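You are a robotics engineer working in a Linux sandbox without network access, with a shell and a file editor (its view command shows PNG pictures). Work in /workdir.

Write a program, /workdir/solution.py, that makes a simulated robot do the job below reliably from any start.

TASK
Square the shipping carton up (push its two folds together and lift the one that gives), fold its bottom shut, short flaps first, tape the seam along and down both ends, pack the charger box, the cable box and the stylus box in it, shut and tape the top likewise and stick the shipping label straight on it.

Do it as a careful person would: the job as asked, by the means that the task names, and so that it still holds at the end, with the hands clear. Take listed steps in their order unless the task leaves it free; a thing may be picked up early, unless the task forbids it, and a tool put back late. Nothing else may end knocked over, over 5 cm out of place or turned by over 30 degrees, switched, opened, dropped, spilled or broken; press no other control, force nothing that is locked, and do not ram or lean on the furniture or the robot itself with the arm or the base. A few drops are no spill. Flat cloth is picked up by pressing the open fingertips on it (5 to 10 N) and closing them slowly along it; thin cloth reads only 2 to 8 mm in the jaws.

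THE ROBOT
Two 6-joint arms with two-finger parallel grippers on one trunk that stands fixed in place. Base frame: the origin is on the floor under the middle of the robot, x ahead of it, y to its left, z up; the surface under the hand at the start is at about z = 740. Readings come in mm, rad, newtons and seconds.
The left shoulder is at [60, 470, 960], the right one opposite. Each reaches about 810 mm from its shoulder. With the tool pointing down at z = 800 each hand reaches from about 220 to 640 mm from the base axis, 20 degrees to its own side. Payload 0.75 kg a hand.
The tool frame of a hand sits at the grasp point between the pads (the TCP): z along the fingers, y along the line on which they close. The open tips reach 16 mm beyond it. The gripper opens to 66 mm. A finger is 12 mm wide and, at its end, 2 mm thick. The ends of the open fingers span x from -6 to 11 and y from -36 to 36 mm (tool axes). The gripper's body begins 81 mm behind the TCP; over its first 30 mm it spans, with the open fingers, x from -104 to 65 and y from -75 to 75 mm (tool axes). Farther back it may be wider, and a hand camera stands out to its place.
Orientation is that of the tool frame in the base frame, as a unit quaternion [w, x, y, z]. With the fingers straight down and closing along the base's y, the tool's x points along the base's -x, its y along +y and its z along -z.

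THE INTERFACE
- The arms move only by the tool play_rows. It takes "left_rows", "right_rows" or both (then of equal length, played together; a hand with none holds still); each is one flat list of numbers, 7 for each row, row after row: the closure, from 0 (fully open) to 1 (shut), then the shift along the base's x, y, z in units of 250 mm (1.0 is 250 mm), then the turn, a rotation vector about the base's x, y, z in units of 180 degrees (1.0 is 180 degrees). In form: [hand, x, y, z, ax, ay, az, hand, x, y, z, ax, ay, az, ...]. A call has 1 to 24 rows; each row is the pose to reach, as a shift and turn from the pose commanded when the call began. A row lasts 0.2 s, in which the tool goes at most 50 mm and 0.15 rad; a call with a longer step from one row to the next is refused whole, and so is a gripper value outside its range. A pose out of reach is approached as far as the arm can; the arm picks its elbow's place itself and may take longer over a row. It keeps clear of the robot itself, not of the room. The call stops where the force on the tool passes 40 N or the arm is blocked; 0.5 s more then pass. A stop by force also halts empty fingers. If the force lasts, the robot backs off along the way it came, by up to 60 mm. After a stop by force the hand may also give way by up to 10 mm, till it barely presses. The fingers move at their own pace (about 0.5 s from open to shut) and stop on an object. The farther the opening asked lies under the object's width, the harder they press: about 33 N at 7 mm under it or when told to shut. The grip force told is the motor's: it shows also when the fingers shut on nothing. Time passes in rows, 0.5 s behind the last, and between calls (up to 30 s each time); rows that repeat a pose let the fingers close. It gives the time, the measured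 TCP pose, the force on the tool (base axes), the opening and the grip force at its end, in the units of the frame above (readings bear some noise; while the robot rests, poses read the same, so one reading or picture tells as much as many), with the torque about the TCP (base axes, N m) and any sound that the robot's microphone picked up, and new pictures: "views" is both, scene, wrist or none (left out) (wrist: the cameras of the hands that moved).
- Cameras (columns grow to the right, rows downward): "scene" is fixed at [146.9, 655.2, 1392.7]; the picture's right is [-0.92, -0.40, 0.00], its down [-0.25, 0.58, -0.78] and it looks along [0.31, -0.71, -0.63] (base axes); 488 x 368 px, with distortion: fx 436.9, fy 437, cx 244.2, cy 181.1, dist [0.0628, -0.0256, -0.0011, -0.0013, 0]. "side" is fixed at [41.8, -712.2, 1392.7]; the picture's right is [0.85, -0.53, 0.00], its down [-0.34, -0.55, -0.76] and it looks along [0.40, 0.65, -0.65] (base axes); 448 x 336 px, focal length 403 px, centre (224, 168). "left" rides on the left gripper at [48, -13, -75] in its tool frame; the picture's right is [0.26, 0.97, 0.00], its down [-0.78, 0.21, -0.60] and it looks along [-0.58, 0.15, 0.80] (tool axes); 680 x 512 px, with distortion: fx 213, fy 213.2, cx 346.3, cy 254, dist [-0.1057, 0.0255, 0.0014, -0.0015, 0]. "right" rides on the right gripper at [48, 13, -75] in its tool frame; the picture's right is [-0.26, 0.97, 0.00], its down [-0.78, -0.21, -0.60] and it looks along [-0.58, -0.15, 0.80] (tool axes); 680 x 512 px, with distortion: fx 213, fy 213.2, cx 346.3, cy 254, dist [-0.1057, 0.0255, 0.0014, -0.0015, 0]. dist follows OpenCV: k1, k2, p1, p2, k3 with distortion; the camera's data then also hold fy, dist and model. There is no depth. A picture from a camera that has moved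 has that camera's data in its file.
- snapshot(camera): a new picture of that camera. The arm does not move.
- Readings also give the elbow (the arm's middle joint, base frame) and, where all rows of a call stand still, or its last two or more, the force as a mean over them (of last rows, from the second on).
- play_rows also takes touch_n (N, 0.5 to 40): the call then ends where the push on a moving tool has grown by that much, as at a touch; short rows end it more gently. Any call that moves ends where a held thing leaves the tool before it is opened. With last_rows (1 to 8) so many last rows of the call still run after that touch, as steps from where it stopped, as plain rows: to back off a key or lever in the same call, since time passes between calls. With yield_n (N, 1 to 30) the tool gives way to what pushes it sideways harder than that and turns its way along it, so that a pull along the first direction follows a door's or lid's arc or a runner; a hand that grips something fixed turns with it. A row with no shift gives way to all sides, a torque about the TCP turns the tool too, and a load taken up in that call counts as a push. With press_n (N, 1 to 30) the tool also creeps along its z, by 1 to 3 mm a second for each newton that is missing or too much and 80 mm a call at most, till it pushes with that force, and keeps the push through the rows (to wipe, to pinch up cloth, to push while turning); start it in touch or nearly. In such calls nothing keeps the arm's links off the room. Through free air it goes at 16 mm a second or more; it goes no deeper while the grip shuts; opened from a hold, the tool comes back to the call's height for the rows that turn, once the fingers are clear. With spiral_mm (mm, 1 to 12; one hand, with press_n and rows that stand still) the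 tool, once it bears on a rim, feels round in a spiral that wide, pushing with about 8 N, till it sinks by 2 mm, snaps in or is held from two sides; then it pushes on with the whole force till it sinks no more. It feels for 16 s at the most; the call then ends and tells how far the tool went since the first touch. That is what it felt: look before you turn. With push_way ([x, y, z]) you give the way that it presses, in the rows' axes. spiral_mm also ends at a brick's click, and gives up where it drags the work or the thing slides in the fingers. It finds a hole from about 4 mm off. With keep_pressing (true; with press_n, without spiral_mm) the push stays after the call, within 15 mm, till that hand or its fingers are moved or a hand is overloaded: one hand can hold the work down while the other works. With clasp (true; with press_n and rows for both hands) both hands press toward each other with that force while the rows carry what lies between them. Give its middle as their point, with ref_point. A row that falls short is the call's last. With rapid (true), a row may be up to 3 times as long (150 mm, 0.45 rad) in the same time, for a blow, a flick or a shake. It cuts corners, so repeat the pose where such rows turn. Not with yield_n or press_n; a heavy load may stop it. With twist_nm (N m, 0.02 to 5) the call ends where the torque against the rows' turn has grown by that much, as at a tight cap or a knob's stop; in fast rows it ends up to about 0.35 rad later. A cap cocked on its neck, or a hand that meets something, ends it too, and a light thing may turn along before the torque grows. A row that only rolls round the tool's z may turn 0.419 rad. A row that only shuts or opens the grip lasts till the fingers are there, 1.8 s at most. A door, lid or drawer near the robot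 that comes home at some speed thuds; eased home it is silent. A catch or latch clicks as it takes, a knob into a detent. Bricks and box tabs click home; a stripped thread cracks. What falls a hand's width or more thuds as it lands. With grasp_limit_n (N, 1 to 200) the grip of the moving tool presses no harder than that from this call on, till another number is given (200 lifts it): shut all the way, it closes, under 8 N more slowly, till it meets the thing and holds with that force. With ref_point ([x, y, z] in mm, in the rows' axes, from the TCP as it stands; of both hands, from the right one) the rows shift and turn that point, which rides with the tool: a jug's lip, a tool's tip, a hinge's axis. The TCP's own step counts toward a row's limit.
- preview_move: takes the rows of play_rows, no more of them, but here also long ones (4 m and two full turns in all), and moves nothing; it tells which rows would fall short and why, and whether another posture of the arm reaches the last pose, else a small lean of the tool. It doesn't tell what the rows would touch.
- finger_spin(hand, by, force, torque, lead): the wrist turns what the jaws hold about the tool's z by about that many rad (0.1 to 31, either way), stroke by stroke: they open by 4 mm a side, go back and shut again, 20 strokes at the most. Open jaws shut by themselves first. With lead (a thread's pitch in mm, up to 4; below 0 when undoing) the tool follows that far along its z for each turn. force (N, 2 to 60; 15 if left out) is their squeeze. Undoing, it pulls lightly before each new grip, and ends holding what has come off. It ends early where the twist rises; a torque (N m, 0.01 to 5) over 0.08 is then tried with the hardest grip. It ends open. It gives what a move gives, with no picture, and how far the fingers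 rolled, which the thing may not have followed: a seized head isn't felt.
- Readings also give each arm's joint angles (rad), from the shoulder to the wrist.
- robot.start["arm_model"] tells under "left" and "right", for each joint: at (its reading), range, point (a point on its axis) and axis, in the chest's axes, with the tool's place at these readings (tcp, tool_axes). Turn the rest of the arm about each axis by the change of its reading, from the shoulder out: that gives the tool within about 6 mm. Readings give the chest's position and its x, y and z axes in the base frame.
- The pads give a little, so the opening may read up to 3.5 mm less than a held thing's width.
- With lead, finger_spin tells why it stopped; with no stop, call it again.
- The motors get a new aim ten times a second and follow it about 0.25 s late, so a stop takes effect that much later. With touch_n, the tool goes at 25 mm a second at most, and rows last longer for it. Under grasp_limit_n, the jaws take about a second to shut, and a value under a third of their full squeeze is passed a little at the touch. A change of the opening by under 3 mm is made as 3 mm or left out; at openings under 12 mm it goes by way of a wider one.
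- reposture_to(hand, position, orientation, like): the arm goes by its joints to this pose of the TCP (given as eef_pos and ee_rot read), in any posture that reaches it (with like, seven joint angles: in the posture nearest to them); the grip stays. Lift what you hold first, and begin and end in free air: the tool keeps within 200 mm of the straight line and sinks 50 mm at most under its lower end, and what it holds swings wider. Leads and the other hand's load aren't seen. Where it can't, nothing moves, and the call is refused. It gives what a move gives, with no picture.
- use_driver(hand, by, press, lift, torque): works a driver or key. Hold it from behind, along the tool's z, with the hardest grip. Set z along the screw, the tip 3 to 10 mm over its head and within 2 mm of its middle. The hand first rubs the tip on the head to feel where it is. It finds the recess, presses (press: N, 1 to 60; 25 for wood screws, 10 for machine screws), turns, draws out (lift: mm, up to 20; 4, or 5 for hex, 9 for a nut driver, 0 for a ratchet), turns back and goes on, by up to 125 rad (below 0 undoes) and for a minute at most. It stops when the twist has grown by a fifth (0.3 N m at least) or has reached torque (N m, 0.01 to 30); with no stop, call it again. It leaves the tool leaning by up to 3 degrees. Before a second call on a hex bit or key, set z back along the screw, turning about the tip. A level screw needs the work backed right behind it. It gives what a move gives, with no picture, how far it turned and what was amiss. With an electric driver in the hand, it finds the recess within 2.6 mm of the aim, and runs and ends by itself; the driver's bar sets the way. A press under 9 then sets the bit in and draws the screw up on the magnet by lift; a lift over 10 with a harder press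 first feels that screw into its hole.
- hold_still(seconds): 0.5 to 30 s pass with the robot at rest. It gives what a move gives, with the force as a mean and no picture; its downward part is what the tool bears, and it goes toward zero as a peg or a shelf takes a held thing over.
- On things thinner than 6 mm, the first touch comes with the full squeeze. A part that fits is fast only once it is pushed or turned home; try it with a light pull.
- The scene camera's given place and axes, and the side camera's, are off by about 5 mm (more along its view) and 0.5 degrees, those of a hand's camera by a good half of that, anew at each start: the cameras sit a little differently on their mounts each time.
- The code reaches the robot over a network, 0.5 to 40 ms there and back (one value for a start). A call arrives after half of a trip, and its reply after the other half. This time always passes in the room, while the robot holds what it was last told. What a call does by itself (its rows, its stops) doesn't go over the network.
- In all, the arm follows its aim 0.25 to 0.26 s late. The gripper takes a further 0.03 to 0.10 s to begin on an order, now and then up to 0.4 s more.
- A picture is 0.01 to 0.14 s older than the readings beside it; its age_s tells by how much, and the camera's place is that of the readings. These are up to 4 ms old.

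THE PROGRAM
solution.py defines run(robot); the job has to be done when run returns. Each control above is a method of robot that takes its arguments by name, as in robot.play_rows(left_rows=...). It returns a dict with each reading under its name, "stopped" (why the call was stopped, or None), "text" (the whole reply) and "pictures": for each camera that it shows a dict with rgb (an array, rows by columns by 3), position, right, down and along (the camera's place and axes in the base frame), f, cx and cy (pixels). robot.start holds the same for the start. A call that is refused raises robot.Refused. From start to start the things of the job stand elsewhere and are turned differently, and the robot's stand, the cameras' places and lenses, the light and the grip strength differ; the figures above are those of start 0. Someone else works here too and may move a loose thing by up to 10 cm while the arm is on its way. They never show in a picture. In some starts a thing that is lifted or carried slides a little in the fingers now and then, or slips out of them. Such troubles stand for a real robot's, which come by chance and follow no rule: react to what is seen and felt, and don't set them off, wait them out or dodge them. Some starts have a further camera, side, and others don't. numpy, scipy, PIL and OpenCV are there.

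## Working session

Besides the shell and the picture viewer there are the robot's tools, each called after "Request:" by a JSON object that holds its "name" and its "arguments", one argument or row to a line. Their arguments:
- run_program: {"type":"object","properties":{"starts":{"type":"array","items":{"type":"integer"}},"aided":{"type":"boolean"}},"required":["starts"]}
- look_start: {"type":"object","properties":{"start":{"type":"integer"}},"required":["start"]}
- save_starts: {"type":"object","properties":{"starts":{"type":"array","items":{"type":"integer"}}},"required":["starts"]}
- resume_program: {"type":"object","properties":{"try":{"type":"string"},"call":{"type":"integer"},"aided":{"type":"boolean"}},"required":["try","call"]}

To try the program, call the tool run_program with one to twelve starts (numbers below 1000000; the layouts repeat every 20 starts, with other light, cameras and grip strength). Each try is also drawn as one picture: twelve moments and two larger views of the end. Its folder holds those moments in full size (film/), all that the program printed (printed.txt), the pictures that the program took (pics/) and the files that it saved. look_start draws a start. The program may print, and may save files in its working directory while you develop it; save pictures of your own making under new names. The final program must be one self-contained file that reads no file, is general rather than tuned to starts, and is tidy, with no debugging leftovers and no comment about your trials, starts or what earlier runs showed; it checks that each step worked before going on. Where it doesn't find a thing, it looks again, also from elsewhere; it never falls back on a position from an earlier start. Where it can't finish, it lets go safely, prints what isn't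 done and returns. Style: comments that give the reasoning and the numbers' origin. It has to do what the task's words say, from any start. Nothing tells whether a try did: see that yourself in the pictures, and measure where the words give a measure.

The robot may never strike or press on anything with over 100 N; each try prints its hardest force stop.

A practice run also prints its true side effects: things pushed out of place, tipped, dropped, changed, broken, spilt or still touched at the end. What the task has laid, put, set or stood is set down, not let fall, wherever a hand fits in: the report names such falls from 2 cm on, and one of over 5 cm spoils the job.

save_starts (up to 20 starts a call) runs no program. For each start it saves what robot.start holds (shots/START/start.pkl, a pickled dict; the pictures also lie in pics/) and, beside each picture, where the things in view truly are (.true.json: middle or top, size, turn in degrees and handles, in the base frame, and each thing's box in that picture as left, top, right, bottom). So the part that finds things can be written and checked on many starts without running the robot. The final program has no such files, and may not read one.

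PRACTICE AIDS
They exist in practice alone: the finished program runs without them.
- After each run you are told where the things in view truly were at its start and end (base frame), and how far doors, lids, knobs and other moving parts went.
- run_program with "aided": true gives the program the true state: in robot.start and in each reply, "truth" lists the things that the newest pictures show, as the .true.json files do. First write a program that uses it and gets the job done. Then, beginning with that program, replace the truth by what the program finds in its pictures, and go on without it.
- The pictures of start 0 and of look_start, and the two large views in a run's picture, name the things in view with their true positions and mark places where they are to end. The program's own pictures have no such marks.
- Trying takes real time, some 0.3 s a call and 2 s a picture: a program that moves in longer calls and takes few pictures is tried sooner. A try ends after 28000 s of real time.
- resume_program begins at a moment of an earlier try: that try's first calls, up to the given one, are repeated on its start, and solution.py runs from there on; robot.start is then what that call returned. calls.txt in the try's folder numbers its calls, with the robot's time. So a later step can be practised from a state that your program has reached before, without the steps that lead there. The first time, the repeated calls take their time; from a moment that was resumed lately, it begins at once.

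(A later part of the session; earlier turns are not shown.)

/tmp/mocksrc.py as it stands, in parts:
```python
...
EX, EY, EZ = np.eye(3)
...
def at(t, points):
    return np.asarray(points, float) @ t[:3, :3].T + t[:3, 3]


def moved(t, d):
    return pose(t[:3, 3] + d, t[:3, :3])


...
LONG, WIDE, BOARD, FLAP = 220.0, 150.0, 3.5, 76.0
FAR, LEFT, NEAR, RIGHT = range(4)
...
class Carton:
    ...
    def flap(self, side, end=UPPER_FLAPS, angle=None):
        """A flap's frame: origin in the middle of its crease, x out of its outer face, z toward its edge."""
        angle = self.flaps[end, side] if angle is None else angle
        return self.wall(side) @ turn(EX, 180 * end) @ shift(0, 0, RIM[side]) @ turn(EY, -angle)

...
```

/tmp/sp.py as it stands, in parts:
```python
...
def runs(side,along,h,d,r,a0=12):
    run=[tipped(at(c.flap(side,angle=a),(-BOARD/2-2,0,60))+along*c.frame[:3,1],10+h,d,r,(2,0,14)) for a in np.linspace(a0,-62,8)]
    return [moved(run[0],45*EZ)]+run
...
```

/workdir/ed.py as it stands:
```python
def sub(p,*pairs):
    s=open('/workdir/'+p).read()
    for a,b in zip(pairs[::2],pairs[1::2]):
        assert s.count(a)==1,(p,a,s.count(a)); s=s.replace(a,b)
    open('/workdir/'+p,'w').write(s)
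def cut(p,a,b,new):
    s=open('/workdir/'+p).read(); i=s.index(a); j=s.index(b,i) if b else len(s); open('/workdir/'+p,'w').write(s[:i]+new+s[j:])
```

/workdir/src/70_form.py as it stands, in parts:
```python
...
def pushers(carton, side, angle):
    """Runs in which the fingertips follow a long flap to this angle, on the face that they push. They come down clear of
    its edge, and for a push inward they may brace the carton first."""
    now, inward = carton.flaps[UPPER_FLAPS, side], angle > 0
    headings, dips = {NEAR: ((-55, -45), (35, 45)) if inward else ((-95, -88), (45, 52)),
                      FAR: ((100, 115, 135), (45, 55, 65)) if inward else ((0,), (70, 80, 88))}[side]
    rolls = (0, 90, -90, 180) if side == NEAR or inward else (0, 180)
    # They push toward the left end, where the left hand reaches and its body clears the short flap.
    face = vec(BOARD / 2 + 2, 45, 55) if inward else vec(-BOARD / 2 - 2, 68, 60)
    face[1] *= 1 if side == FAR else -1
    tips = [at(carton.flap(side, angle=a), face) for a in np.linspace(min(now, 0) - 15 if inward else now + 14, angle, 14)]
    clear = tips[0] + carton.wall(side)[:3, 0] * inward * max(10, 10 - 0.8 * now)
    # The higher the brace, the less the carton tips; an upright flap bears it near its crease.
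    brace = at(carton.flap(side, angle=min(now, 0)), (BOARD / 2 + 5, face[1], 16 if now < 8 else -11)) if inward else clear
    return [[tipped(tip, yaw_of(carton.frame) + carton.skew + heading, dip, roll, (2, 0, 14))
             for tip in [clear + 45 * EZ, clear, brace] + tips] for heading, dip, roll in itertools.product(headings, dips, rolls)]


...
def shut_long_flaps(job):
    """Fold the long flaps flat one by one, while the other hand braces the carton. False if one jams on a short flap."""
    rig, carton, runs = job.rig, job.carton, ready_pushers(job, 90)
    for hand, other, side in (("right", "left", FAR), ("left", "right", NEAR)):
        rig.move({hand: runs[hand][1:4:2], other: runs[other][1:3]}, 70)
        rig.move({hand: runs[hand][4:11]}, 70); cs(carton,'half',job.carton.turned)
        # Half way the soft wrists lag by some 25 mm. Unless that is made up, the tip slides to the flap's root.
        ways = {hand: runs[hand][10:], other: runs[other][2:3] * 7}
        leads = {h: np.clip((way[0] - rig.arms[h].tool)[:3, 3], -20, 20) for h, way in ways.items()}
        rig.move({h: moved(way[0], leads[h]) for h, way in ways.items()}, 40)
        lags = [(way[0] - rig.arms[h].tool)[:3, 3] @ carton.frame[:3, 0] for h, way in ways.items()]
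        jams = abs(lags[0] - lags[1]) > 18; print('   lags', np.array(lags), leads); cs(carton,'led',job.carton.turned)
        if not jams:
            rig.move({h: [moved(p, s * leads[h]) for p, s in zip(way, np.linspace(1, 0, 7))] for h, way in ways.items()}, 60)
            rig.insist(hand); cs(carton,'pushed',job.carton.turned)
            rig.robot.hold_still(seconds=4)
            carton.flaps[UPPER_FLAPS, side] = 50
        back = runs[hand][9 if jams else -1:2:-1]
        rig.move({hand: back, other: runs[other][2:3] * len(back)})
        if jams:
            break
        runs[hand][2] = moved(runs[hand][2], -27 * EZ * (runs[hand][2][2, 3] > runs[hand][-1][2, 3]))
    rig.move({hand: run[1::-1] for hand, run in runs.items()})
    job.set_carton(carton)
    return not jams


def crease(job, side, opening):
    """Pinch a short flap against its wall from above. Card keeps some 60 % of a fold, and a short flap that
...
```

```bash
cd /workdir && cat > /tmp/e1.py <<'E'
import sys; sys.path.insert(0,'/workdir')
from ed import *
sub('src/70_form.py',
'''    # The higher the brace, the less the carton tips; an upright flap bears it near its crease.
    brace = at(carton.flap(side, angle=min(now, 0)), (BOARD / 2 + 5, face[1], 16 if now < 8 else -11)) if inward else clear
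''','''    # The higher the brace, the less the carton tips. The near flap is still up then, and bears it close to its crease.
    lean, height = (min(now, 0), 16) if side == NEAR and now < 8 else (0, -11)
    brace = at(carton.flap(side, angle=lean), (BOARD / 2 + 5, face[1], height)) if inward else clear
''',
'''        runs[hand][2] = moved(runs[hand][2], -27 * EZ * (runs[hand][2][2, 3] > runs[hand][-1][2, 3]))
''','')
E
python3 /tmp/e1.py; cat src/80_tape.py src/85_label.py src/56_see_held.py; time ./mk20
```

```text
# ----------------------------------------------------------------- the taping
# The gun's frame, as it lies: origin in the middle of its outline, x toward the roller, z up.

ROLLER, HANDLE = vec(142, -50, 0), vec(-73, -17.5, 0)
GUN_BALLS = np.array([(38, 10, 0, 60), (143, -47, -12, 14), (143, -47, 12, 14), (100, -20, 0, 30),
                      (-140, -17, 0, 20), (-110, -17, 0, 20), (-80, -17, 0, 20)], float)
TOP, END = RIM[FAR] + BOARD / 2, LONG / 2 + BOARD
# The gun can turn about the line between the fingertips. The arm reaches the whole track with the gun
# upright and the fingers leaning 40 to 60 degrees from it.
LEAN = 50


def raised(gun, elevation, lean):
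    """The tool at the handle of a gun that is raised about its roller's end."""
    grip = at(turn(EY, elevation, (150, 0, -29)), HANDLE)
    return gun @ tipped(grip, 0, 90 - lean, 0, CONTACT)


def lean_of(hold):
    return np.degrees(np.arctan2(hold[0, 0], hold[2, 0]))


def leaning(lean):
    """The gun in the tool's frame."""
    return inv(raised(np.eye(4), 90, lean)) @ turn(EY, 90, (150, 0, -29))


def set_hold(job, hold):
    job.hold = hold
    job.rig.arms["right"].load = np.c_[at(hold, GUN_BALLS[:, :3]), GUN_BALLS[:, 3]]


def take_gun(job):
    """Grip the handle from above and lift it; the gun turns in the fingers till it hangs."""
    rig = job.rig
    rig.grip({"right": 50}, grasp_limit_n=FIRM)
    for _ in range(4):
        planned = job.gun
        rig.approach("right", [[moved(raised(planned, 0, 0), z * EZ) for z in (90, 0)]], ("gun", "table"), -5)
        sight_gun(job)
        if gap(planned, job.gun)[0] < 20:
            # The second look comes at the last moment, with the fingertips just over the handle.
            planned = job.gun
            rig.move({"right": moved(raised(planned, 0, 0), 28 * EZ)})
            rig.settle("right")
            sight_gun(job)
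            if gap(planned, job.gun)[0] < 8:
                break
    else:
        raise Failed("the tape gun does not lie still")
    job.gun_place = job.gun if job.gun_place is None else job.gun_place
    grip = raised(job.gun, 0, 0)
    rig.move({"right": grip}, 60)
    rig.settle("right")
    rig.grip({"right": 0})
    rig.move({"right": [moved(grip, 100 * EZ), grip @ shift(0, 0, -280) @ turn(EY, -15)]})
    del rig.things["gun"]
    hang(job)


def hang(job):
    """Tilt the hand and ease the grip by stages, so that the gun sinks toward plumb without swinging through.
    At 10 N it stops some 10 degrees short; at 7 N it would slide."""
    rig, wanted = job.rig, LEAN - 8 * job.carton.turned
    tilt = wanted + 7
    for _ in range(6):
        rig.move({"right": tipped((job.site[0, 3] - 10, -520, TABLE + 310), 0, 90 - tilt, 0, CONTACT)})
        for limit in (22, 15, 10.5, FIRM):
            rig.grip({"right": 0}, rest=2, grasp_limit_n=limit)
        set_hold(job, leaning(tilt - 10))
        sight_hold(job)
        lack = wanted - lean_of(job.hold)
        if abs(lack) < 10:
            return
        tilt = np.clip(tilt + 0.7 * lack, 20, 80)
    raise Failed("the tape gun does not hang right")


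def return_gun(job):
    rig = job.rig
    steps = [(70, 60), (60, 54), (45, 42), (30, 28), (15, 12), (5, 3), (0, 0)]
    run = [moved(raised(job.gun_place, *steps[0]), 50 * EZ)] + [raised(job.gun_place, *step) for step in steps]
    rig.move({"right": [tipped((job.site[0, 3] + 10, -500, TABLE + 330), 0, 90 - LEAN, 0, CONTACT), run[0]]})
    rig.settle("right")
    rig.move({"right": run[1:]}, 70)
    rig.grip({"right": 50})
    rig.arms["right"].load = NO_LOAD
    job.put_gun(job.gun_place)
    rig.move({"right": moved(run[-1], 90 * EZ)})
    sight_gun(job)


def track(job, y, z, tilt, twist=0):
    """The tool pose that has the roller's axle over the seam at y, z above the top; the tape trails to the left.
    At tilt 0 the gun is upright; more leans its handle to the right. A twist of the hand about the handle
    presses the roller to the right."""
    return (job.carton.frame @ shift(0, y, TOP + z) @ turn(EX, tilt) @ pose(rot=np.column_stack([-EZ, EY, EX]))
            @ pose(-ROLLER) @ turn(EZ, -twist, HANDLE) @ inv(job.hold))


def roller_at(job):
    return at(inv(job.carton.frame) @ job.rig.arms["right"].tool @ job.hold, ROLLER) - TOP * EZ


def heard(job, sound):
    return sound in (job.rig.reply.get("heard") or "")


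def roll(job, steps, speed=45):
    """Go through (y, z, tilt) steps; True if tape was heard coming off the roll."""
    job.rig.move({"right": [track(job, *step) for step in steps]}, speed)
    watch_gun(job, steps[-1])
    return heard(job, "rip")


def steer(job, y, z, tilt):
    """Bring the roller, free of the carton, to a place: the gun has play in the fingers and the tape pulls.
    Gives what has to be added to the command."""
    extra = np.zeros(3)
    for _ in range(4):
        job.rig.move({"right": moved(track(job, y, z, tilt), job.carton.frame[:3, :3] @ extra)}, 80)
        sight_hold(job)
        watch_gun(job, ('steer', y, z, tilt))
        lack = vec(0, y, z) - roller_at(job)
        if np.abs(lack).max() < 4:
            break
        extra += job.carton.frame[:3, :3].T @ (job.rig.arms["right"].goal[:3, 3] - job.rig.arms["right"].tool[:3, 3]) - extra
    return extra


def hold_flaps(job):
    """The left hand's open fingertips press both long flaps shut, near the left end."""
    rig = job.rig
    runs = [[job.carton.frame @ tipped((0, 70, TOP + z), -90, dip, roll_) for z in (75, 0)]
            for dip in (40, 45) for roll_ in (0, 180)]
    rig.grip({"left": 66})
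    shut = runs[rig.approach("left", runs, ("carton", "flaps"))][1]
    # The wrist is soft: 22 mm of overlap make about 10 N.
    rig.move({"left": moved(shut, -22 * EZ)}, 60)
    job.carton.flaps[UPPER_FLAPS, [NEAR, FAR]] = 90
    job.set_carton(job.carton)


def along_top(job, start, tilt):
    """The tape's drag keeps the roller some 30 mm behind the hand, so the last stretch goes by sight."""
    roll(job, np.linspace((start, -4, tilt), (-END + 4, -4, 10), 4)[1:])
    sight_hold(job)
    roll(job, [(-END - 2, -4, 10)])


def down_right_end(job):
    roll(job, [(-END - 10, 18, 15), *np.linspace((-END - 24, 14, 25), (-END - 26, 4, 78), 7)], 80)
    _, dy, dz = steer(job, -END - 21, -4, 78)
    roll(job, [(-END + 2 + dy, -4 + dz, 78)])
    roll(job, [(-END + 2 + dy, -50 + dz, 78)])
    # The tape parts when the gun is tipped and drawn away.
    for away in (130, 170, 210):
        roll(job, [(-END - away, -45, 40)], 70)
        if heard(job, "snap"):
            break
    roll(job, [(-END - 110, 60, 20)], 100)


def up_left_end(job):
    """The upright gun is pressed on the wall by twisting the hand, till the tape is heard to take. Measuring the gun
    anew at each step takes up its play, which would turn the roller off the seam."""
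    roll(job, [(0, 60, 0), (END + 40, 35, 0)], 120)
    _, dy, dz = steer(job, END + 32, -48, 0)
    pin_down(job, (-58, 75, TOP), (-20, -30))
    for twist in range(3, 18, 2):
        stuck = roll(job, [(END + 8 + dy, -48 + dz, 0, twist)])
        sight_hold(job)
        if stuck:
            break
    for z in (-48, -30, -12):
        twist += 1 if roll(job, [(END + 8 + dy, z + dz, 0, twist + 2)], 30) or z == -48 else 3
        sight_hold(job)
    roll(job, [(END + 8 + dy, -2 + dz, 0, twist), (END + 8 + dy, 6 + dz, 0, 3), (END + 6 + dy, 18 + dz, 0, 2)], 30)
    sight_hold(job)
    roll(job, [(END - 10 + dy, 18 + dz, 0, 2), (END - 10 + dy, -4, 0, 2)])
    sight_carton(job, ())


def tack(job):
    """A first strip from the middle to the right end holds the flaps, which frees the left hand."""
    for _ in range(4):
        views = sight_carton(job, ["left"])
        if job.carton.taped or sum(-100 < s < -10 for s in tape_gaps(job, views)) < 3:
            job.carton.taped, job.carton.flaps[UPPER_FLAPS] = True, 90
            return job.set_carton(job.carton)
        hold_flaps(job)
        roll(job, [(-END - 60, 90, 25), (0, 45, 25)], 120)
        steer(job, 0, 30, 25)
        roll(job, [(0, -4, 25)])
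        along_top(job, 0, 25)
        down_right_end(job)
        let_go(job)
    raise Failed("the tape does not hold the flaps")


def tape(job):
    """Tack the flaps, then run a strip from end wall to end wall, till the pictures show no gap in it."""
    for _ in range(3):
        park(job.rig, "left")
        take_gun(job)
        tack(job)
        park(job.rig, "left")
        up_left_end(job)
        along_top(job, END - 40, 0)
        lift_off(job)
        hold_flaps(job)
        down_right_end(job)
        let_go(job)
        return_gun(job)
        gaps = tape_gaps(job, sight_carton(job)); print('   gaps', gaps)
        if not len(gaps) and np.all(np.array(gap(job.gun, job.gun_place)) < (30, 0.3)):
            return
    raise Failed("the tape has gaps")


# ------------------------------------------------------------------ the label
# Its frame: origin in its middle, x along its length from the end that overhangs the feeder.

LABEL = (114.0, 76.0)
PINCH = 15 - LABEL[0] / 2


LABEL_PLACE = -34           # on the near flap, as the leaflet shows it, and 5 mm inside the carton's edge


def label_runs(job, heading, dip, roll_):
    """The left hand's ways: in at the overhanging end and off the feeder; and down on the near flap. Hanging, the
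    label's far end is 75 mm ahead of the fingers and 60 mm below; lying, it is 99 mm ahead."""
    hand = tipped((0, 0, 0), heading, dip, roll_, (2, 0, 14))
    back = unit(hand[:3, 2] * (1, 1, 0))
    taking = [job.label @ pose(p) @ hand for p in (PINCH * EX - 35 * back, PINCH * EX, (PINCH - 25, 0, 35), (PINCH - 25, 0, 130))]
    laying = [job.carton.frame @ shift(LABEL_PLACE, y, TOP + z) @ turn(EZ, -90) @ turn(EY, steeper + 20 - dip) @ hand
              for y, z, steeper in ((20, 100, 0), (20, 75, 0), (22, 55, 0), (30, 40, 0), (38, 25, 2), (42, 14, 6))]
    return taking, laying + [moved(laying[-1], job.carton.frame[:3, :3] @ d) for d in ((0, 58, 0), (0, 78, 56))]


def label_way(job):
    """The pinch (heading, dip, roll) that suits both ends, and the joint angles at which each of them begins.
    The flatter the fingers, the less they bend the label; near the robot's platform they have to be steep."""
    best = (-np.inf, None)
    for way in itertools.product((0, -15, 15, -30), (20, 30, 42, 54), (90, -90)):
        rated = [job.rig.rate("left", run, ("label", "carton", "flaps"), enough=6) for run in label_runs(job, *way)]
        if min(room for _, _, room in rated) > 0:
            (merit, take, _), (merit_, lay, _) = rated
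            best = max(best, (merit + merit_ - 0.5 * way[1] - 0.1 * abs(way[0]) - np.abs(take - lay).sum(), (way, take, lay)),
                       key=lambda b: b[0])
    if best[1] is None:
        raise Failed("the left hand does not get at the label")
    return best[1]


def stick_label(job):
    """Pinch the overhanging end, draw the label off, and lay it along the near flap, the drooping end first."""
    rig, left = job.rig, job.rig.arms["left"]
    park(rig, "right")
    sight_label(job)
    rig.grip({"left": 20}, grasp_limit_n=FIRM)
    way, take, lay = label_way(job); print('   label way', way)
    rig.travel("left", take)
    rig.settle("left")
    sight_label(job, False)
    taking, laying = label_runs(job, *way)
    rig.move({"left": taking[:2]}, 40)
    rig.settle("left")
    rig.grip({"left": 0})
    rig.move({"left": taking[2:]}, 60)
    del rig.things["label"]
    left.load = np.c_[at(inv(taking[1]) @ job.label, [(PINCH + 45, 0, -30)]), 55]
    rig.travel("left", lay)
    left.load = NO_LOAD
    sight_held_label(job)
    rig.move({"left": laying[1]}, 40)
    rig.settle("left")
    for k in range(2, 6):
        rig.move({"left": laying[k]}, 40); watch_label(job, k)
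    # The glue holds on to the lower finger, so the right hand pins the label while that is drawn out.
    presses = [[job.carton.frame @ tipped((LABEL_PLACE, y, TOP + z), 90, dip, roll_) for y in (-35, -45, -15, 15, 45) for z in (30, 0, 30)]
               for dip in (60, 70) for roll_ in (0, 180)]
    rig.grip({"right": 44})
    press = presses[rig.approach("right", [press[:3] for press in presses], ("carton", "flaps"))]
    press = [moved(tool, -8 * EZ * (k % 3 == 1)) for k, tool in enumerate(press)]
    rig.move({"right": press[1]}, 50); watch_label(job, 'pinned')
    rig.grip({"left": 8})
    rig.move({"left": laying[6:]}, 30); watch_label(job, 'off')
    park(rig, "left")
    rig.move({"right": press[2:]}, 60); watch_label(job, 'pressed')
    sight_carton(job)


# ------------------------------------------------- seeing what a hand holds
# What the right hand's camera shows of the gun: the handle, and the end and sides of the plate under the roll.

GRIP = [(-48, -28, -12), (-100, -28, -12), (-152, -28, -12), (-152, -7, -12), (-100, -7, -12), (-48, -7, -12)]
PLATE = [(-9, -34, -29), (-39, -31, -29), (-39, 23, -29), (-9, 23.4, -29)]


def swung(gun, d):
    """The gun shifted in its own axes and turned by degrees about the grip."""
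    return gun @ pose(HANDLE + d[:3], rot_of(np.radians(d[3:]))) @ pose(-HANDLE)


def fit_hold(view, gun):
    """The held gun's pose: it can swing about the fingertips, slide between them, and has some play.
    Its red handle gives that roughly, the sharp edges of its plate exactly."""
    def fit(image, edges, starts, reaches):
        points, tangents = edge_points(edges, 10)

        def outline(d, _):
            return at(swung(gun, d), points), tangents @ swung(gun, d)[:3, :3].T, np.ones(len(points), bool)

        return surest(fit_edges([view], [image], outline, d, (12, 3, 8, 3, 20, 8), reaches, image.ndim == 2, 0.5 * (image.ndim == 2))
                      for d in starts)

    handle, plate = list(zip(GRIP, GRIP[1:])), [((-39, -29, -25), (-39, 21, -25)), *zip(PLATE, PLATE[1:])]
    d, _ = fit(view.tones @ np.float32(REDDER), handle + [((-39, -9, -25), (-39, -26, -25))],
               [vec(0, 0, 0, 0, lean, 0) for lean in (0, -20, 20)], (15, 12, 8, 5, 3))
    d, share = fit(view.rgb / 100, handle + 2 * plate, [d + vec(x, 0, 0, 0, 0, 0) for x in (0, -3, 3)], (6, 6, 4, 3, 2, 1, 0.7, 0.7))
    return swung(gun, d), share
0 16s ok ["standing it up 8 right ['stand_up:1681', 'robot']", "taping the top 0 right ['tape:2147', 'tack:2135', 'roll:2052']"]
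1 17s ok ["standing it up 8 right ['stand_up:1681', 'robot']", "packing 7 right ['pack:1503', 'carry:1427', 'robot']", "taping the top 0 right ['tape:2147', 'tack:2135', 'roll:2052']"]
2 24s ok ["standing it up 8 right ['stand_up:1681', 'robot']", "taping the top 0 right ['tape:2147', 'tack:2135', 'roll:2052']"]
3 18s ok []
4 24s ok ["standing it up 8 right ['stand_up:1681', 'robot']", "taping the top 0 right ['tape:2147', 'tack:2135', 'roll:2052']"]
5 20s ok ["taping the top 0 right ['tape:2147', 'tack:2135', 'roll:2052']"]
6 24s ok []
7 25s ok ["standing it up 8 right ['stand_up:1681', 'robot']", "taping the top 0 right ['tape:2147', 'tack:2135', 'roll:2052']"]
8 21s ok ["standing it up 8 right ['stand_up:1681', 'robot']", "packing -2 left ['pack:1503', 'put_aside:1469', 'carry:1427', 'robot']", "taping the top 0 right ['tape:2147', 'tack:2135', 'roll:2052']"]
9 29s ok ["standing it up 8 right ['stand_up:1681', 'robot']", "packing 7 right ['pack:1503', 'carry:1427', 'robot']", "taping the top 0 right ['tape:2147', 'tack:2135', 'roll:2052']", "labelling 3 left ['robot']"]
10 20s ok ["taping the top 0 right ['tape:2147', 'tack:2135', 'roll:2052']"]
11 18s ok ["standing it up 8 right ['stand_up:1681', 'robot']", "taping the top 0 right ['tape:2147', 'tack:2135', 'roll:2052']"]
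12 21s ok ["taping the top 0 right ['tape:2147', 'tack:2135', 'roll:2052']"]
13 21s ok ["standing it up 8 right ['stand_up:1681', 'robot']", "taping the top 0 right ['tape:2147', 'tack:2135', 'roll:2052']"]
14 19s ok ["taping the top 0 right ['tape:2147', 'tack:2135', 'roll:2052']"]
15 25s ok ["squaring the carton 1 left ['clear_away:1478', 'put_aside:1469', 'carry:1427', 'robot']", "standing it up 8 right ['stand_up:1681', 'robot']", "packing 7 right ['pack:1503', 'carry:1427', 'robot']", "taping the top 0 right ['tape:2147', '
16 19s ok []
17 22s ok ["standing it up 6 right ['stand_up:1680', 'robot']"]
18 16s ok []
19 19s ok ["standing it up 8 right ['stand_up:1681', 'robot']", "packing 7 right ['pack:1503', 'carry:1427', 'robot']", "taping the top 0 right ['tape:2147', 'tack:2135', 'roll:2052']"]
real	3m38.975s
user	6m54.044s
sys	0m0.310s
```

```bash
cd /workdir && ./go 12
```

```text
(no output)
```

Request:
{"name": "run_program", "arguments": {
  "starts": [2,4,5,10,15,7],
  "aided": true
}}

```text
start 2: the program ran to its end; ended at 1084 s after 597 calls; force stops 0; side effects: ship gun is still touched; picture: runs/090_start2/film.png
truly, at the start (base frame, mm): shipping carton middle [378.0, -210.0, 742.0], turned -86.0 degrees; charger box middle [513.0, -29.0, 758.0], turned -168.0 degrees; shipping carton inside top [333.0, -214.0, 818.0], turned -86.0 degrees; cable box middle [337.0, 87.0, 752.0], turned 107.0 degrees; stylus box middle [270.0, 75.0, 751.0], turned -88.0 degrees; shipping label middle [485.0, 95.0, 815.0], turned -90.0 degrees; label feeder middle [511.0, 95.0, 777.0], turned -90.0 degrees; shipping carton front bottom flap middle [289.0, -217.0, 742.0], turned to 0.0 degrees (shut 90.0, open 0.0); shipping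 carton left bottom flap middle [291.0, -182.0, 748.0], turned to 0.0 degrees (shut 90.0, open 0.0); shipping carton left wall middle [375.0, -175.0, 748.0], turned to 2.0 degrees (shut 90.0, open 0.0); shipping carton back bottom flap middle [300.0, -366.0, 751.0], turned to 0.0 degrees (shut 90.0, open 0.0); shipping carton back wall middle [389.0, -360.0, 751.0], turned to 178.0 degrees (shut 90.0, open 0.0); shipping carton right bottom flap middle [307.0, -401.0, 744.0], turned to -0.0 degrees (shut 90.0, open 0.0); shipping carton right wall middle [391.0, -395.0, 744.0], turned to 2.0 degrees (shut 90.0, open 0.0); shipping carton left top flap middle [460.0, -169.0, 748.0], turned to 0.0 degrees (shut 90.0, open 0.0); shipping carton front top flap middle [466.0, -204.0, 742.0], turned to 0.0 degrees (shut 90.0, open 0.0)
truly, at the end (base frame, mm): shipping carton middle [289.0, -203.0, 866.0], turned -89.0 degrees; charger box middle [305.0, 181.0, 758.0], turned -2.0 degrees; shipping carton inside top [366.0, -202.0, 911.0], turned -89.0 degrees; cable box middle [316.0, 262.0, 752.0], turned 180.0 degrees; stylus box middle [222.0, 160.0, 751.0], turned -87.0 degrees; shipping label middle [485.0, 95.0, 815.0], turned -90.0 degrees; shipping carton right bottom flap middle [369.0, -278.0, 913.0], turned to 90.9 degrees (shut 90.0, open 0.0); shipping carton right wall middle [369.0, -316.0, 866.0], turned to 87.9 degrees (shut 90.0, open 0.0); shipping carton front bottom flap middle [328.0, -202.0, 917.0], turned to 90.4 degrees (shut 90.0, open 0.0); shipping carton back bottom flap middle [405.0, -206.0, 917.0], turned to 90.3 degrees (shut 90.0, open 0.0); shipping carton left bottom flap middle [363.0, -131.0, 911.0], turned to 92.9 degrees (shut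 90.0, open 0.0); shipping carton back wall middle [443.0, -205.0, 866.0], turned to 92.1 degrees (shut 90.0, open 0.0); shipping carton right top flap middle [368.0, -316.0, 782.0], turned to -0.0 degrees (shut 90.0, open 0.0); red tape gun middle [319.0, -552.0, 799.0], turned 11.0 degrees; shipping carton front top flap middle [290.0, -203.0, 778.0], turned to 1.0 degrees (shut 90.0, open 0.0); shipping carton left wall middle [364.0, -92.0, 866.0], turned to 87.9 degrees (shut 90.0, open 0.0)
truly, parts that move: shipping carton front bottom flap turns from 90 (shut) to 0 (open) degrees: 0 at the start, 0 to 90.4 on the way, 90.4 at the end; shipping carton left bottom flap turns from 90 (shut) to 0 (open) degrees: 0 at the start, 0 to 158.1 on the way, 92.9 at the end; shipping carton left wall turns from 90 (shut) to 0 (open) degrees: 2 at the start, 2 to 135 on the way, 87.9 at the end; shipping carton back bottom flap turns from 90 (shut) to 0 (open) degrees: 0 at the start, -2 to 90.4 on the way, 90.3 at the end; shipping carton back wall turns from 90 (shut) to 0 (open) degrees: 178 at the start, 45 to 178 on the way, 92.1 at the end; shipping carton right bottom flap turns from 90 (shut) to 0 (open) degrees: -0 at the start, -0 to 156.6 on the way, 90.9 at the end; shipping carton right wall turns from 90 (shut) to 0 (open) degrees: 2 at the start, 2 to 135 on the way, 87.9 at the end; shipping carton left top flap turns from 90 (shut) to 0 (open) degrees: 0 at the start, 0 to 0 on the way, 0 at the end
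GAVE UP at taping the bottom

start 4: the program ran to its end; ended at 1634 s after 932 calls; force stops 4, the hardest at 62 N; side effects: none; picture: runs/090_start4/film.png
truly, at the start (base frame, mm): shipping carton middle [375.0, -175.0, 742.0], turned -90.0 degrees; charger box middle [357.0, 4.0, 758.0], turned -106.0 degrees; shipping carton inside top [330.0, -175.0, 818.0], turned -90.0 degrees; cable box middle [392.0, 135.0, 752.0], turned 107.0 degrees; stylus box middle [252.0, 113.0, 751.0], turned -85.0 degrees; shipping label middle [485.0, 95.0, 815.0], turned -90.0 degrees; shipping carton back wall middle [375.0, -325.0, 751.0], turned to 178.0 degrees (shut 90.0, open 0.0); shipping carton back top flap middle [464.0, -325.0, 751.0], turned to 0.0 degrees (shut 90.0, open 0.0); shipping carton right wall middle [375.0, -360.0, 744.0], turned to 2.0 degrees (shut 90.0, open 0.0); shipping carton right top flap middle [460.0, -360.0, 744.0], turned to -0.0 degrees (shut 90.0, open 0.0); label feeder middle [511.0, 95.0, 777.0], turned -90.0 degrees; shipping carton back bottom flap middle [286.0, -325.0, 751.0], turned to 0.0 degrees (shut 90.0, open 0.0); shipping carton front top flap middle [464.0, -175.0, 742.0], turned to 0.0 degrees (shut 90.0, open 0.0); shipping carton left wall middle [375.0, -140.0, 748.0], turned to 2.0 degrees (shut 90.0, open 0.0); shipping carton right bottom flap middle [290.0, -360.0, 744.0], turned to -0.0 degrees (shut 90.0, open 0.0); shipping carton left top flap middle [460.0, -140.0, 748.0], turned to 0.0 degrees (shut 90.0, open 0.0)
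truly, at the end (base frame, mm): shipping carton middle [296.0, -655.0, 793.0], turned 180.0 degrees; shipping label middle [485.0, 95.0, 815.0], turned -90.0 degrees; shipping carton back top flap middle [290.0, -539.0, 843.0], turned to 90.0 degrees (shut 90.0, open 0.0); shipping carton back wall middle [290.0, -501.0, 792.0], turned to 92.5 degrees (shut 90.0, open 0.0); shipping carton left top flap middle [366.0, -580.0, 839.0], turned to 90.4 degrees (shut 90.0, open 0.0); shipping carton right top flap middle [219.0, -576.0, 839.0], turned to 90.3 degrees (shut 90.0, open 0.0); shipping carton front top flap middle [296.0, -617.0, 843.0], turned to 90.3 degrees (shut 90.0, open 0.0); shipping carton left wall middle [405.0, -578.0, 793.0], turned to 87.5 degrees (shut 90.0, open 0.0); shipping carton right wall middle [181.0, -578.0, 793.0], turned to 87.5 degrees (shut 90.0, open 0.0)
truly, parts that move: shipping carton back wall turns from 90 (shut) to 0 (open) degrees: 178 at the start, 45 to 178 on the way, 92.5 at the end; shipping carton back top flap turns from 90 (shut) to 0 (open) degrees: 0 at the start, -46.2 to 90.4 on the way, 90 at the end; shipping carton right wall turns from 90 (shut) to 0 (open) degrees: 2 at the start, 2 to 135 on the way, 87.5 at the end; shipping carton right top flap turns from 90 (shut) to 0 (open) degrees: -0 at the start, -0 to 148.5 on the way, 90.3 at the end; shipping carton back bottom flap turns from 90 (shut) to 0 (open) degrees: 0 at the start, -2.1 to 90.4 on the way, 90.1 at the end; shipping carton front top flap turns from 90 (shut) to 0 (open) degrees: 0 at the start, -44.9 to 90.4 on the way, 90.3 at the end; shipping carton left wall turns from 90 (shut) to 0 (open) degrees: 2 at the start, 2 to 135 on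 the way, 87.5 at the end; shipping carton right bottom flap turns from 90 (shut) to 0 (open) degrees: -0 at the start, -0 to 155.3 on the way, 89.7 at the end
GAVE UP at taping the top

start 5: the program ran to its end; ended at 1083 s after 628 calls; force stops 0; side effects: none; picture: runs/090_start5/film.png
truly, at the start (base frame, mm): shipping carton middle [434.0, -181.0, 742.0], turned -67.0 degrees; charger box middle [431.0, 33.0, 758.0], turned 176.0 degrees; shipping carton inside top [393.0, -198.0, 818.0], turned -67.0 degrees; cable box middle [444.0, 169.0, 752.0], turned 11.0 degrees; stylus box middle [314.0, 58.0, 751.0], turned -107.0 degrees; shipping label middle [597.0, 64.0, 815.0], turned -62.0 degrees; shipping carton left wall middle [420.0, -148.0, 748.0], turned to 2.0 degrees (shut 90.0, open 0.0); shipping carton left bottom flap middle [342.0, -181.0, 748.0], turned to 0.0 degrees (shut 90.0, open 0.0); shipping carton front bottom flap middle [352.0, -215.0, 742.0], turned to 0.0 degrees (shut 90.0, open 0.0); shipping carton left top flap middle [499.0, -115.0, 748.0], turned to 0.0 degrees (shut 90.0, open 0.0); shipping carton back bottom flap middle [410.0, -353.0, 751.0], turned to 0.0 degrees (shut 90.0, open 0.0); label feeder middle [620.0, 77.0, 777.0], turned -62.0 degrees; shipping carton back wall middle [492.0, -319.0, 751.0], turned to 178.0 degrees (shut 90.0, open 0.0); shipping carton front top flap middle [516.0, -146.0, 742.0], turned to 0.0 degrees (shut 90.0, open 0.0); shipping carton back top flap middle [574.0, -284.0, 751.0], turned to 0.0 degrees (shut 90.0, open 0.0); red tape gun middle [422.0, -557.0, 769.0], turned 7.0 degrees
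truly, at the end (base frame, mm): shipping carton middle [272.0, -238.0, 866.0], turned -102.0 degrees; charger box middle [319.0, 207.0, 758.0], turned -179.0 degrees; shipping carton inside top [347.0, -254.0, 911.0], turned -102.0 degrees; cable box middle [444.0, 169.0, 752.0], turned 11.0 degrees; stylus box middle [361.0, 267.0, 751.0], turned 2.0 degrees; shipping label middle [597.0, 64.0, 815.0], turned -62.0 degrees; shipping carton right bottom flap middle [332.0, -327.0, 910.0], turned to 94.8 degrees (shut 90.0, open 0.0); shipping carton front bottom flap middle [309.0, -246.0, 917.0], turned to 90.6 degrees (shut 90.0, open 0.0); shipping carton back bottom flap middle [385.0, -263.0, 917.0], turned to 90.5 degrees (shut 90.0, open 0.0); shipping carton right wall middle [324.0, -364.0, 866.0], turned to 89.4 degrees (shut 90.0, open 0.0); shipping carton left bottom flap middle [362.0, -182.0, 910.0], turned to 95.6 degrees (shut 90.0, open 0.0); shipping carton back wall middle [422.0, -271.0, 866.0], turned to 90.6 degrees (shut 90.0, open 0.0); shipping carton right top flap middle [324.0, -364.0, 782.0], turned to -0.0 degrees (shut 90.0, open 0.0); shipping carton left wall middle [370.0, -145.0, 866.0], turned to 89.4 degrees (shut 90.0, open 0.0); shipping carton front top flap middle [273.0, -238.0, 778.0], turned to 1.4 degrees (shut 90.0, open 0.0); red tape gun middle [420.0, -561.0, 769.0], turned 7.0 degrees
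truly, parts that move: shipping carton left wall turns from 90 (shut) to 0 (open) degrees: 2 at the start, 2 to 135 on the way, 89.4 at the end; shipping carton left bottom flap turns from 90 (shut) to 0 (open) degrees: 0 at the start, 0 to 155.8 on the way, 95.6 at the end; shipping carton front bottom flap turns from 90 (shut) to 0 (open) degrees: 0 at the start, 0 to 90.7 on the way, 90.6 at the end; shipping carton left top flap turns from 90 (shut) to 0 (open) degrees: 0 at the start, 0 to 0 on the way, 0 at the end; shipping carton back bottom flap turns from 90 (shut) to 0 (open) degrees: 0 at the start, -1.8 to 90.6 on the way, 90.5 at the end; shipping carton back wall turns from 90 (shut) to 0 (open) degrees: 178 at the start, 45 to 178 on the way, 90.6 at the end; shipping carton front top flap turns from 90 (shut) to 0 (open) degrees: 0 at the start, -0.1 to 2.9 on the way, 1.4 at the end; shipping carton back top flap turns from 90 (shut) to 0 (open) degrees: 0 at the start, -0.5 to 5.3 on the way, 0.4 at the end
GAVE UP at taping the bottom

start 10: the program ran to its end; ended at 1025 s after 580 calls; force stops 0; side effects: none; picture: runs/090_start10/film.png
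truly, at the start (base frame, mm): shipping carton middle [421.0, -165.0, 742.0], turned -53.0 degrees; charger box middle [355.0, 132.0, 758.0], turned 119.0 degrees; shipping carton inside top [385.0, -191.0, 818.0], turned -53.0 degrees; cable box middle [607.0, -70.0, 752.0], turned -26.0 degrees; stylus box middle [340.0, 28.0, 751.0], turned -165.0 degrees; shipping label middle [562.0, 55.0, 815.0], turned -85.0 degrees; shipping carton front bottom flap middle [350.0, -217.0, 742.0], turned to 0.0 degrees (shut 90.0, open 0.0); shipping carton left bottom flap middle [332.0, -187.0, 748.0], turned to 0.0 degrees (shut 90.0, open 0.0); shipping carton left wall middle [400.0, -136.0, 748.0], turned to 2.0 degrees (shut 90.0, open 0.0); shipping carton back bottom flap middle [439.0, -338.0, 751.0], turned to 0.0 degrees (shut 90.0, open 0.0); shipping carton back wall middle [510.0, -285.0, 751.0], turned to 178.0 degrees (shut 90.0, open 0.0); shipping carton left top flap middle [468.0, -86.0, 748.0], turned to 0.0 degrees (shut 90.0, open 0.0); shipping carton front top flap middle [492.0, -112.0, 742.0], turned to 0.0 degrees (shut 90.0, open 0.0); shipping carton back top flap middle [582.0, -232.0, 751.0], turned to 0.0 degrees (shut 90.0, open 0.0); label feeder middle [587.0, 57.0, 777.0], turned -85.0 degrees; leaflet middle [782.0, -228.0, 873.0], turned -91.0 degrees
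truly, at the end (base frame, mm): shipping carton middle [256.0, -733.0, 866.0], turned -82.0 degrees; charger box middle [353.0, 135.0, 758.0], turned 121.0 degrees; shipping carton inside top [332.0, -723.0, 911.0], turned -82.0 degrees; cable box middle [635.0, -74.0, 752.0], turned -18.0 degrees; stylus box middle [356.0, 261.0, 751.0], turned 180.0 degrees; shipping label middle [562.0, 55.0, 815.0], turned -85.0 degrees; shipping carton left bottom flap middle [320.0, -653.0, 911.0], turned to 93.3 degrees (shut 90.0, open 0.0); shipping carton left wall middle [317.0, -615.0, 866.0], turned to 87.4 degrees (shut 90.0, open 0.0); shipping carton front bottom flap middle [293.0, -728.0, 917.0], turned to 90.4 degrees (shut 90.0, open 0.0); shipping carton back bottom flap middle [371.0, -724.0, 917.0], turned to 90.3 degrees (shut 90.0, open 0.0); shipping carton left top flap middle [317.0, -616.0, 782.0], turned to 1.1 degrees (shut 90.0, open 0.0); shipping carton back wall middle [409.0, -719.0, 866.0], turned to 92.6 degrees (shut 90.0, open 0.0)
truly, parts that move: shipping carton front bottom flap turns from 90 (shut) to 0 (open) degrees: 0 at the start, 0 to 90.4 on the way, 90.4 at the end; shipping carton left bottom flap turns from 90 (shut) to 0 (open) degrees: 0 at the start, 0 to 154.3 on the way, 93.3 at the end; shipping carton left wall turns from 90 (shut) to 0 (open) degrees: 2 at the start, 2 to 135 on the way, 87.4 at the end; shipping carton back bottom flap turns from 90 (shut) to 0 (open) degrees: 0 at the start, -1.8 to 90.4 on the way, 90.3 at the end; shipping carton back wall turns from 90 (shut) to 0 (open) degrees: 178 at the start, 45 to 178 on the way, 92.6 at the end; shipping carton left top flap turns from 90 (shut) to 0 (open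) degrees: 0 at the start, 0 to 10.9 on the way, 1.1 at the end; shipping carton front top flap turns from 90 (shut) to 0 (open) degrees: 0 at the start, -0.4 to 3.9 on the way, 1.5 at the end; shipping carton back top flap turns from 90 (shut) to 0 (open) degrees: 0 at the start, -6.4 to 5.3 on the way, -0.5 at the end
GAVE UP at taping the bottom

start 15: the program ran to its end; ended at 1532 s after 861 calls; force stops 1, the hardest at 40 N; side effects: none; picture: runs/090_start15/film.png
truly, at the start (base frame, mm): shipping carton middle [395.0, -259.0, 742.0], turned -108.0 degrees; charger box middle [386.0, -58.0, 758.0], turned -7.0 degrees; shipping carton inside top [353.0, -245.0, 818.0], turned -108.0 degrees; cable box middle [320.0, 160.0, 752.0], turned -34.0 degrees; stylus box middle [220.0, 25.0, 751.0], turned -88.0 degrees; shipping label middle [435.0, 45.0, 815.0], turned -90.0 degrees; label feeder middle [461.0, 45.0, 777.0], turned -90.0 degrees; shipping carton back wall middle [349.0, -401.0, 751.0], turned to 178.0 degrees (shut 90.0, open 0.0); shipping carton back top flap middle [433.0, -429.0, 751.0], turned to 0.0 degrees (shut 90.0, open 0.0); shipping carton right wall middle [338.0, -435.0, 744.0], turned to 2.0 degrees (shut 90.0, open 0.0); shipping carton left wall middle [406.0, -225.0, 748.0], turned to 2.0 degrees (shut 90.0, open 0.0); shipping carton back bottom flap middle [264.0, -373.0, 751.0], turned to 0.0 degrees (shut 90.0, open 0.0); shipping carton front top flap middle [480.0, -286.0, 742.0], turned to 0.0 degrees (shut 90.0, open 0.0); shipping carton right top flap middle [418.0, -461.0, 744.0], turned to -0.0 degrees (shut 90.0, open 0.0); shipping carton left top flap middle [487.0, -252.0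, 748.0], turned to 0.0 degrees (shut 90.0, open 0.0); shipping carton left bottom flap middle [326.0, -199.0, 748.0], turned to 0.0 degrees (shut 90.0, open 0.0)
truly, at the end (base frame, mm): shipping carton middle [297.0, -226.0, 866.0], turned -88.0 degrees; charger box middle [400.0, 202.0, 758.0], turned 0.0 degrees; shipping carton inside top [374.0, -223.0, 911.0], turned -88.0 degrees; cable box middle [320.0, 160.0, 752.0], turned -34.0 degrees; stylus box middle [297.0, 262.0, 751.0], turned -4.0 degrees; shipping label middle [434.0, 47.0, 815.0], turned -91.0 degrees; shipping carton right bottom flap middle [375.0, -294.0, 911.0], turned to 94.0 degrees (shut 90.0, open 0.0); shipping carton front bottom flap middle [335.0, -225.0, 917.0], turned to 90.4 degrees (shut 90.0, open 0.0); shipping carton right wall middle [377.0, -332.0, 866.0], turned to 92.1 degrees (shut 90.0, open 0.0); shipping carton back bottom flap middle [412.0, -216.0, 917.0], turned to 90.3 degrees (shut 90.0, open 0.0); shipping carton left bottom flap middle [373.0, -147.0, 911.0], turned to 93.3 degrees (shut 90.0, open 0.0); shipping carton back wall middle [451.0, -215.0, 866.0], turned to 87.9 degrees (shut 90.0, open 0.0); shipping carton right top flap middle [377.0, -333.0, 782.0], turned to -0.5 degrees (shut 90.0, open 0.0); shipping carton front top flap middle [297.0, -226.0, 778.0], turned to -0.3 degrees (shut 90.0, open 0.0); shipping carton left wall middle [371.0, -109.0, 866.0], turned to 92.1 degrees (shut 90.0, open 0.0); shipping carton back top flap middle [450.0, -215.0, 778.0], turned to 0.2 degrees (shut 90.0, open 0.0)
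truly, parts that move: shipping carton back wall turns from 90 (shut) to 0 (open) degrees: 178 at the start, 45 to 178 on the way, 87.9 at the end; shipping carton back top flap turns from 90 (shut) to 0 (open) degrees: 0 at the start, 0 to 3.8 on the way, 0.2 at the end; shipping carton right wall turns from 90 (shut) to 0 (open) degrees: 2 at the start, 2 to 135 on the way, 92.1 at the end; shipping carton left wall turns from 90 (shut) to 0 (open) degrees: 2 at the start, 2 to 135 on the way, 92.1 at the end; shipping carton back bottom flap turns from 90 (shut) to 0 (open) degrees: 0 at the start, -27.6 to 90.5 on the way, 90.3 at the end; shipping carton front top flap turns from 90 (shut) to 0 (open) degrees: 0 at the start, -0.8 to 3.6 on the way, -0.3 at the end; shipping carton right top flap turns from 90 (shut) to 0 (open) degrees: -0 at the start, -0.5 to -0 on the way, -0.5 at the end; shipping carton left top flap turns from 90 (shut) to 0 (open) degrees: 0 at the start, 0 to 1.2 on the way, 1.1 at the end
GAVE UP at taping the bottom

start 7: the program ran to its end; ended at 811 s after 406 calls; force stops 0; side effects: none; picture: runs/090_start7/film.png
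truly, at the start (base frame, mm): shipping carton middle [408.0, -272.0, 742.0], turned -75.0 degrees; charger box middle [394.0, -89.0, 758.0], turned -90.0 degrees; shipping carton inside top [364.0, -283.0, 818.0], turned -75.0 degrees; cable box middle [328.0, 116.0, 752.0], turned 4.0 degrees; stylus box middle [291.0, 17.0, 751.0], turned -175.0 degrees; shipping label middle [488.0, -12.0, 815.0], turned -98.0 degrees; shipping carton back wall middle [446.0, -416.0, 751.0], turned to 178.0 degrees (shut 90.0, open 0.0); shipping carton back top flap middle [532.0, -394.0, 751.0], turned to 0.0 degrees (shut 90.0, open 0.0); shipping carton back bottom flap middle [360.0, -439.0, 751.0], turned to 0.0 degrees (shut 90.0, open 0.0); shipping carton left wall middle [398.0, -238.0, 748.0], turned to 2.0 degrees (shut 90.0, open 0.0); shipping carton front top flap middle [493.0, -249.0, 742.0], turned to 0.0 degrees (shut 90.0, open 0.0); shipping carton front bottom flap middle [322.0, -295.0, 742.0], turned to 0.0 degrees (shut 90.0, open 0.0); label feeder middle [514.0, -15.0, 777.0], turned -98.0 degrees; shipping carton left top flap middle [481.0, -216.0, 748.0], turned to 0.0 degrees (shut 90.0, open 0.0); shipping carton left bottom flap middle [316.0, -260.0, 748.0], turned to 0.0 degrees (shut 90.0, open 0.0); red tape gun middle [422.0, -658.0, 769.0], turned -8.0 degrees
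truly, at the end (base frame, mm): shipping carton middle [304.0, -234.0, 866.0], turned -86.0 degrees; charger box middle [242.0, 179.0, 758.0], turned -90.0 degrees; shipping carton inside top [381.0, -229.0, 911.0], turned -86.0 degrees; cable box middle [328.0, 116.0, 752.0], turned 4.0 degrees; stylus box middle [321.0, 259.0, 751.0], turned -180.0 degrees; shipping label middle [496.0, 52.0, 804.0], turned -174.0 degrees; shipping carton front bottom flap middle [334.0, -232.0, 941.0], turned to 51.4 degrees (shut 90.0, open 0.0); shipping carton right bottom flap middle [388.0, -305.0, 910.0], turned to 95.2 degrees (shut 90.0, open 0.0); shipping carton back bottom flap middle [428.0, -231.0, 941.0], turned to 51.4 degrees (shut 90.0, open 0.0); shipping carton right wall middle [389.0, -343.0, 866.0], turned to 87.8 degrees (shut 90.0, open 0.0); shipping carton left bottom flap middle [375.0, -158.0, 910.0], turned to 95.0 degrees (shut 90.0, open 0.0); shipping carton back wall middle [458.0, -229.0, 866.0], turned to 92.2 degrees (shut 90.0, open 0.0); shipping carton right top flap middle [389.0, -343.0, 782.0], turned to -0.7 degrees (shut 90.0, open 0.0); shipping carton left wall middle [374.0, -120.0, 866.0], turned to 87.8 degrees (shut 90.0, open 0.0); shipping carton front top flap middle [305.0, -234.0, 778.0], turned to 0.4 degrees (shut 90.0, open 0.0); shipping carton back top flap middle [457.0, -229.0, 778.0], turned to 0.9 degrees (shut 90.0, open 0.0)
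truly, parts that move: shipping carton back wall turns from 90 (shut) to 0 (open) degrees: 178 at the start, 45 to 178 on the way, 92.2 at the end; shipping carton back top flap turns from 90 (shut) to 0 (open) degrees: 0 at the start, -0.2 to 5.2 on the way, 0.9 at the end; shipping carton back bottom flap turns from 90 (shut) to 0 (open) degrees: 0 at the start, -26.6 to 90.4 on the way, 51.4 at the end; shipping carton left wall turns from 90 (shut) to 0 (open) degrees: 2 at the start, 2 to 135 on the way, 87.8 at the end; shipping carton front top flap turns from 90 (shut) to 0 (open) degrees: 0 at the start, 0 to 5.4 on the way, 0.4 at the end; shipping carton front bottom flap turns from 90 (shut) to 0 (open) degrees: 0 at the start, 0 to 90.5 on the way, 51.4 at the end; shipping carton left top flap turns from 90 (shut) to 0 (open) degrees: 0 at the start, 0 to 2 on the way, 1.2 at the end; shipping carton left bottom flap turns from 90 (shut) to 0 (open) degrees: 0 at the start, 0 to 156.6 on the way, 95 at the end
GAVE UP at taping the bottom
```

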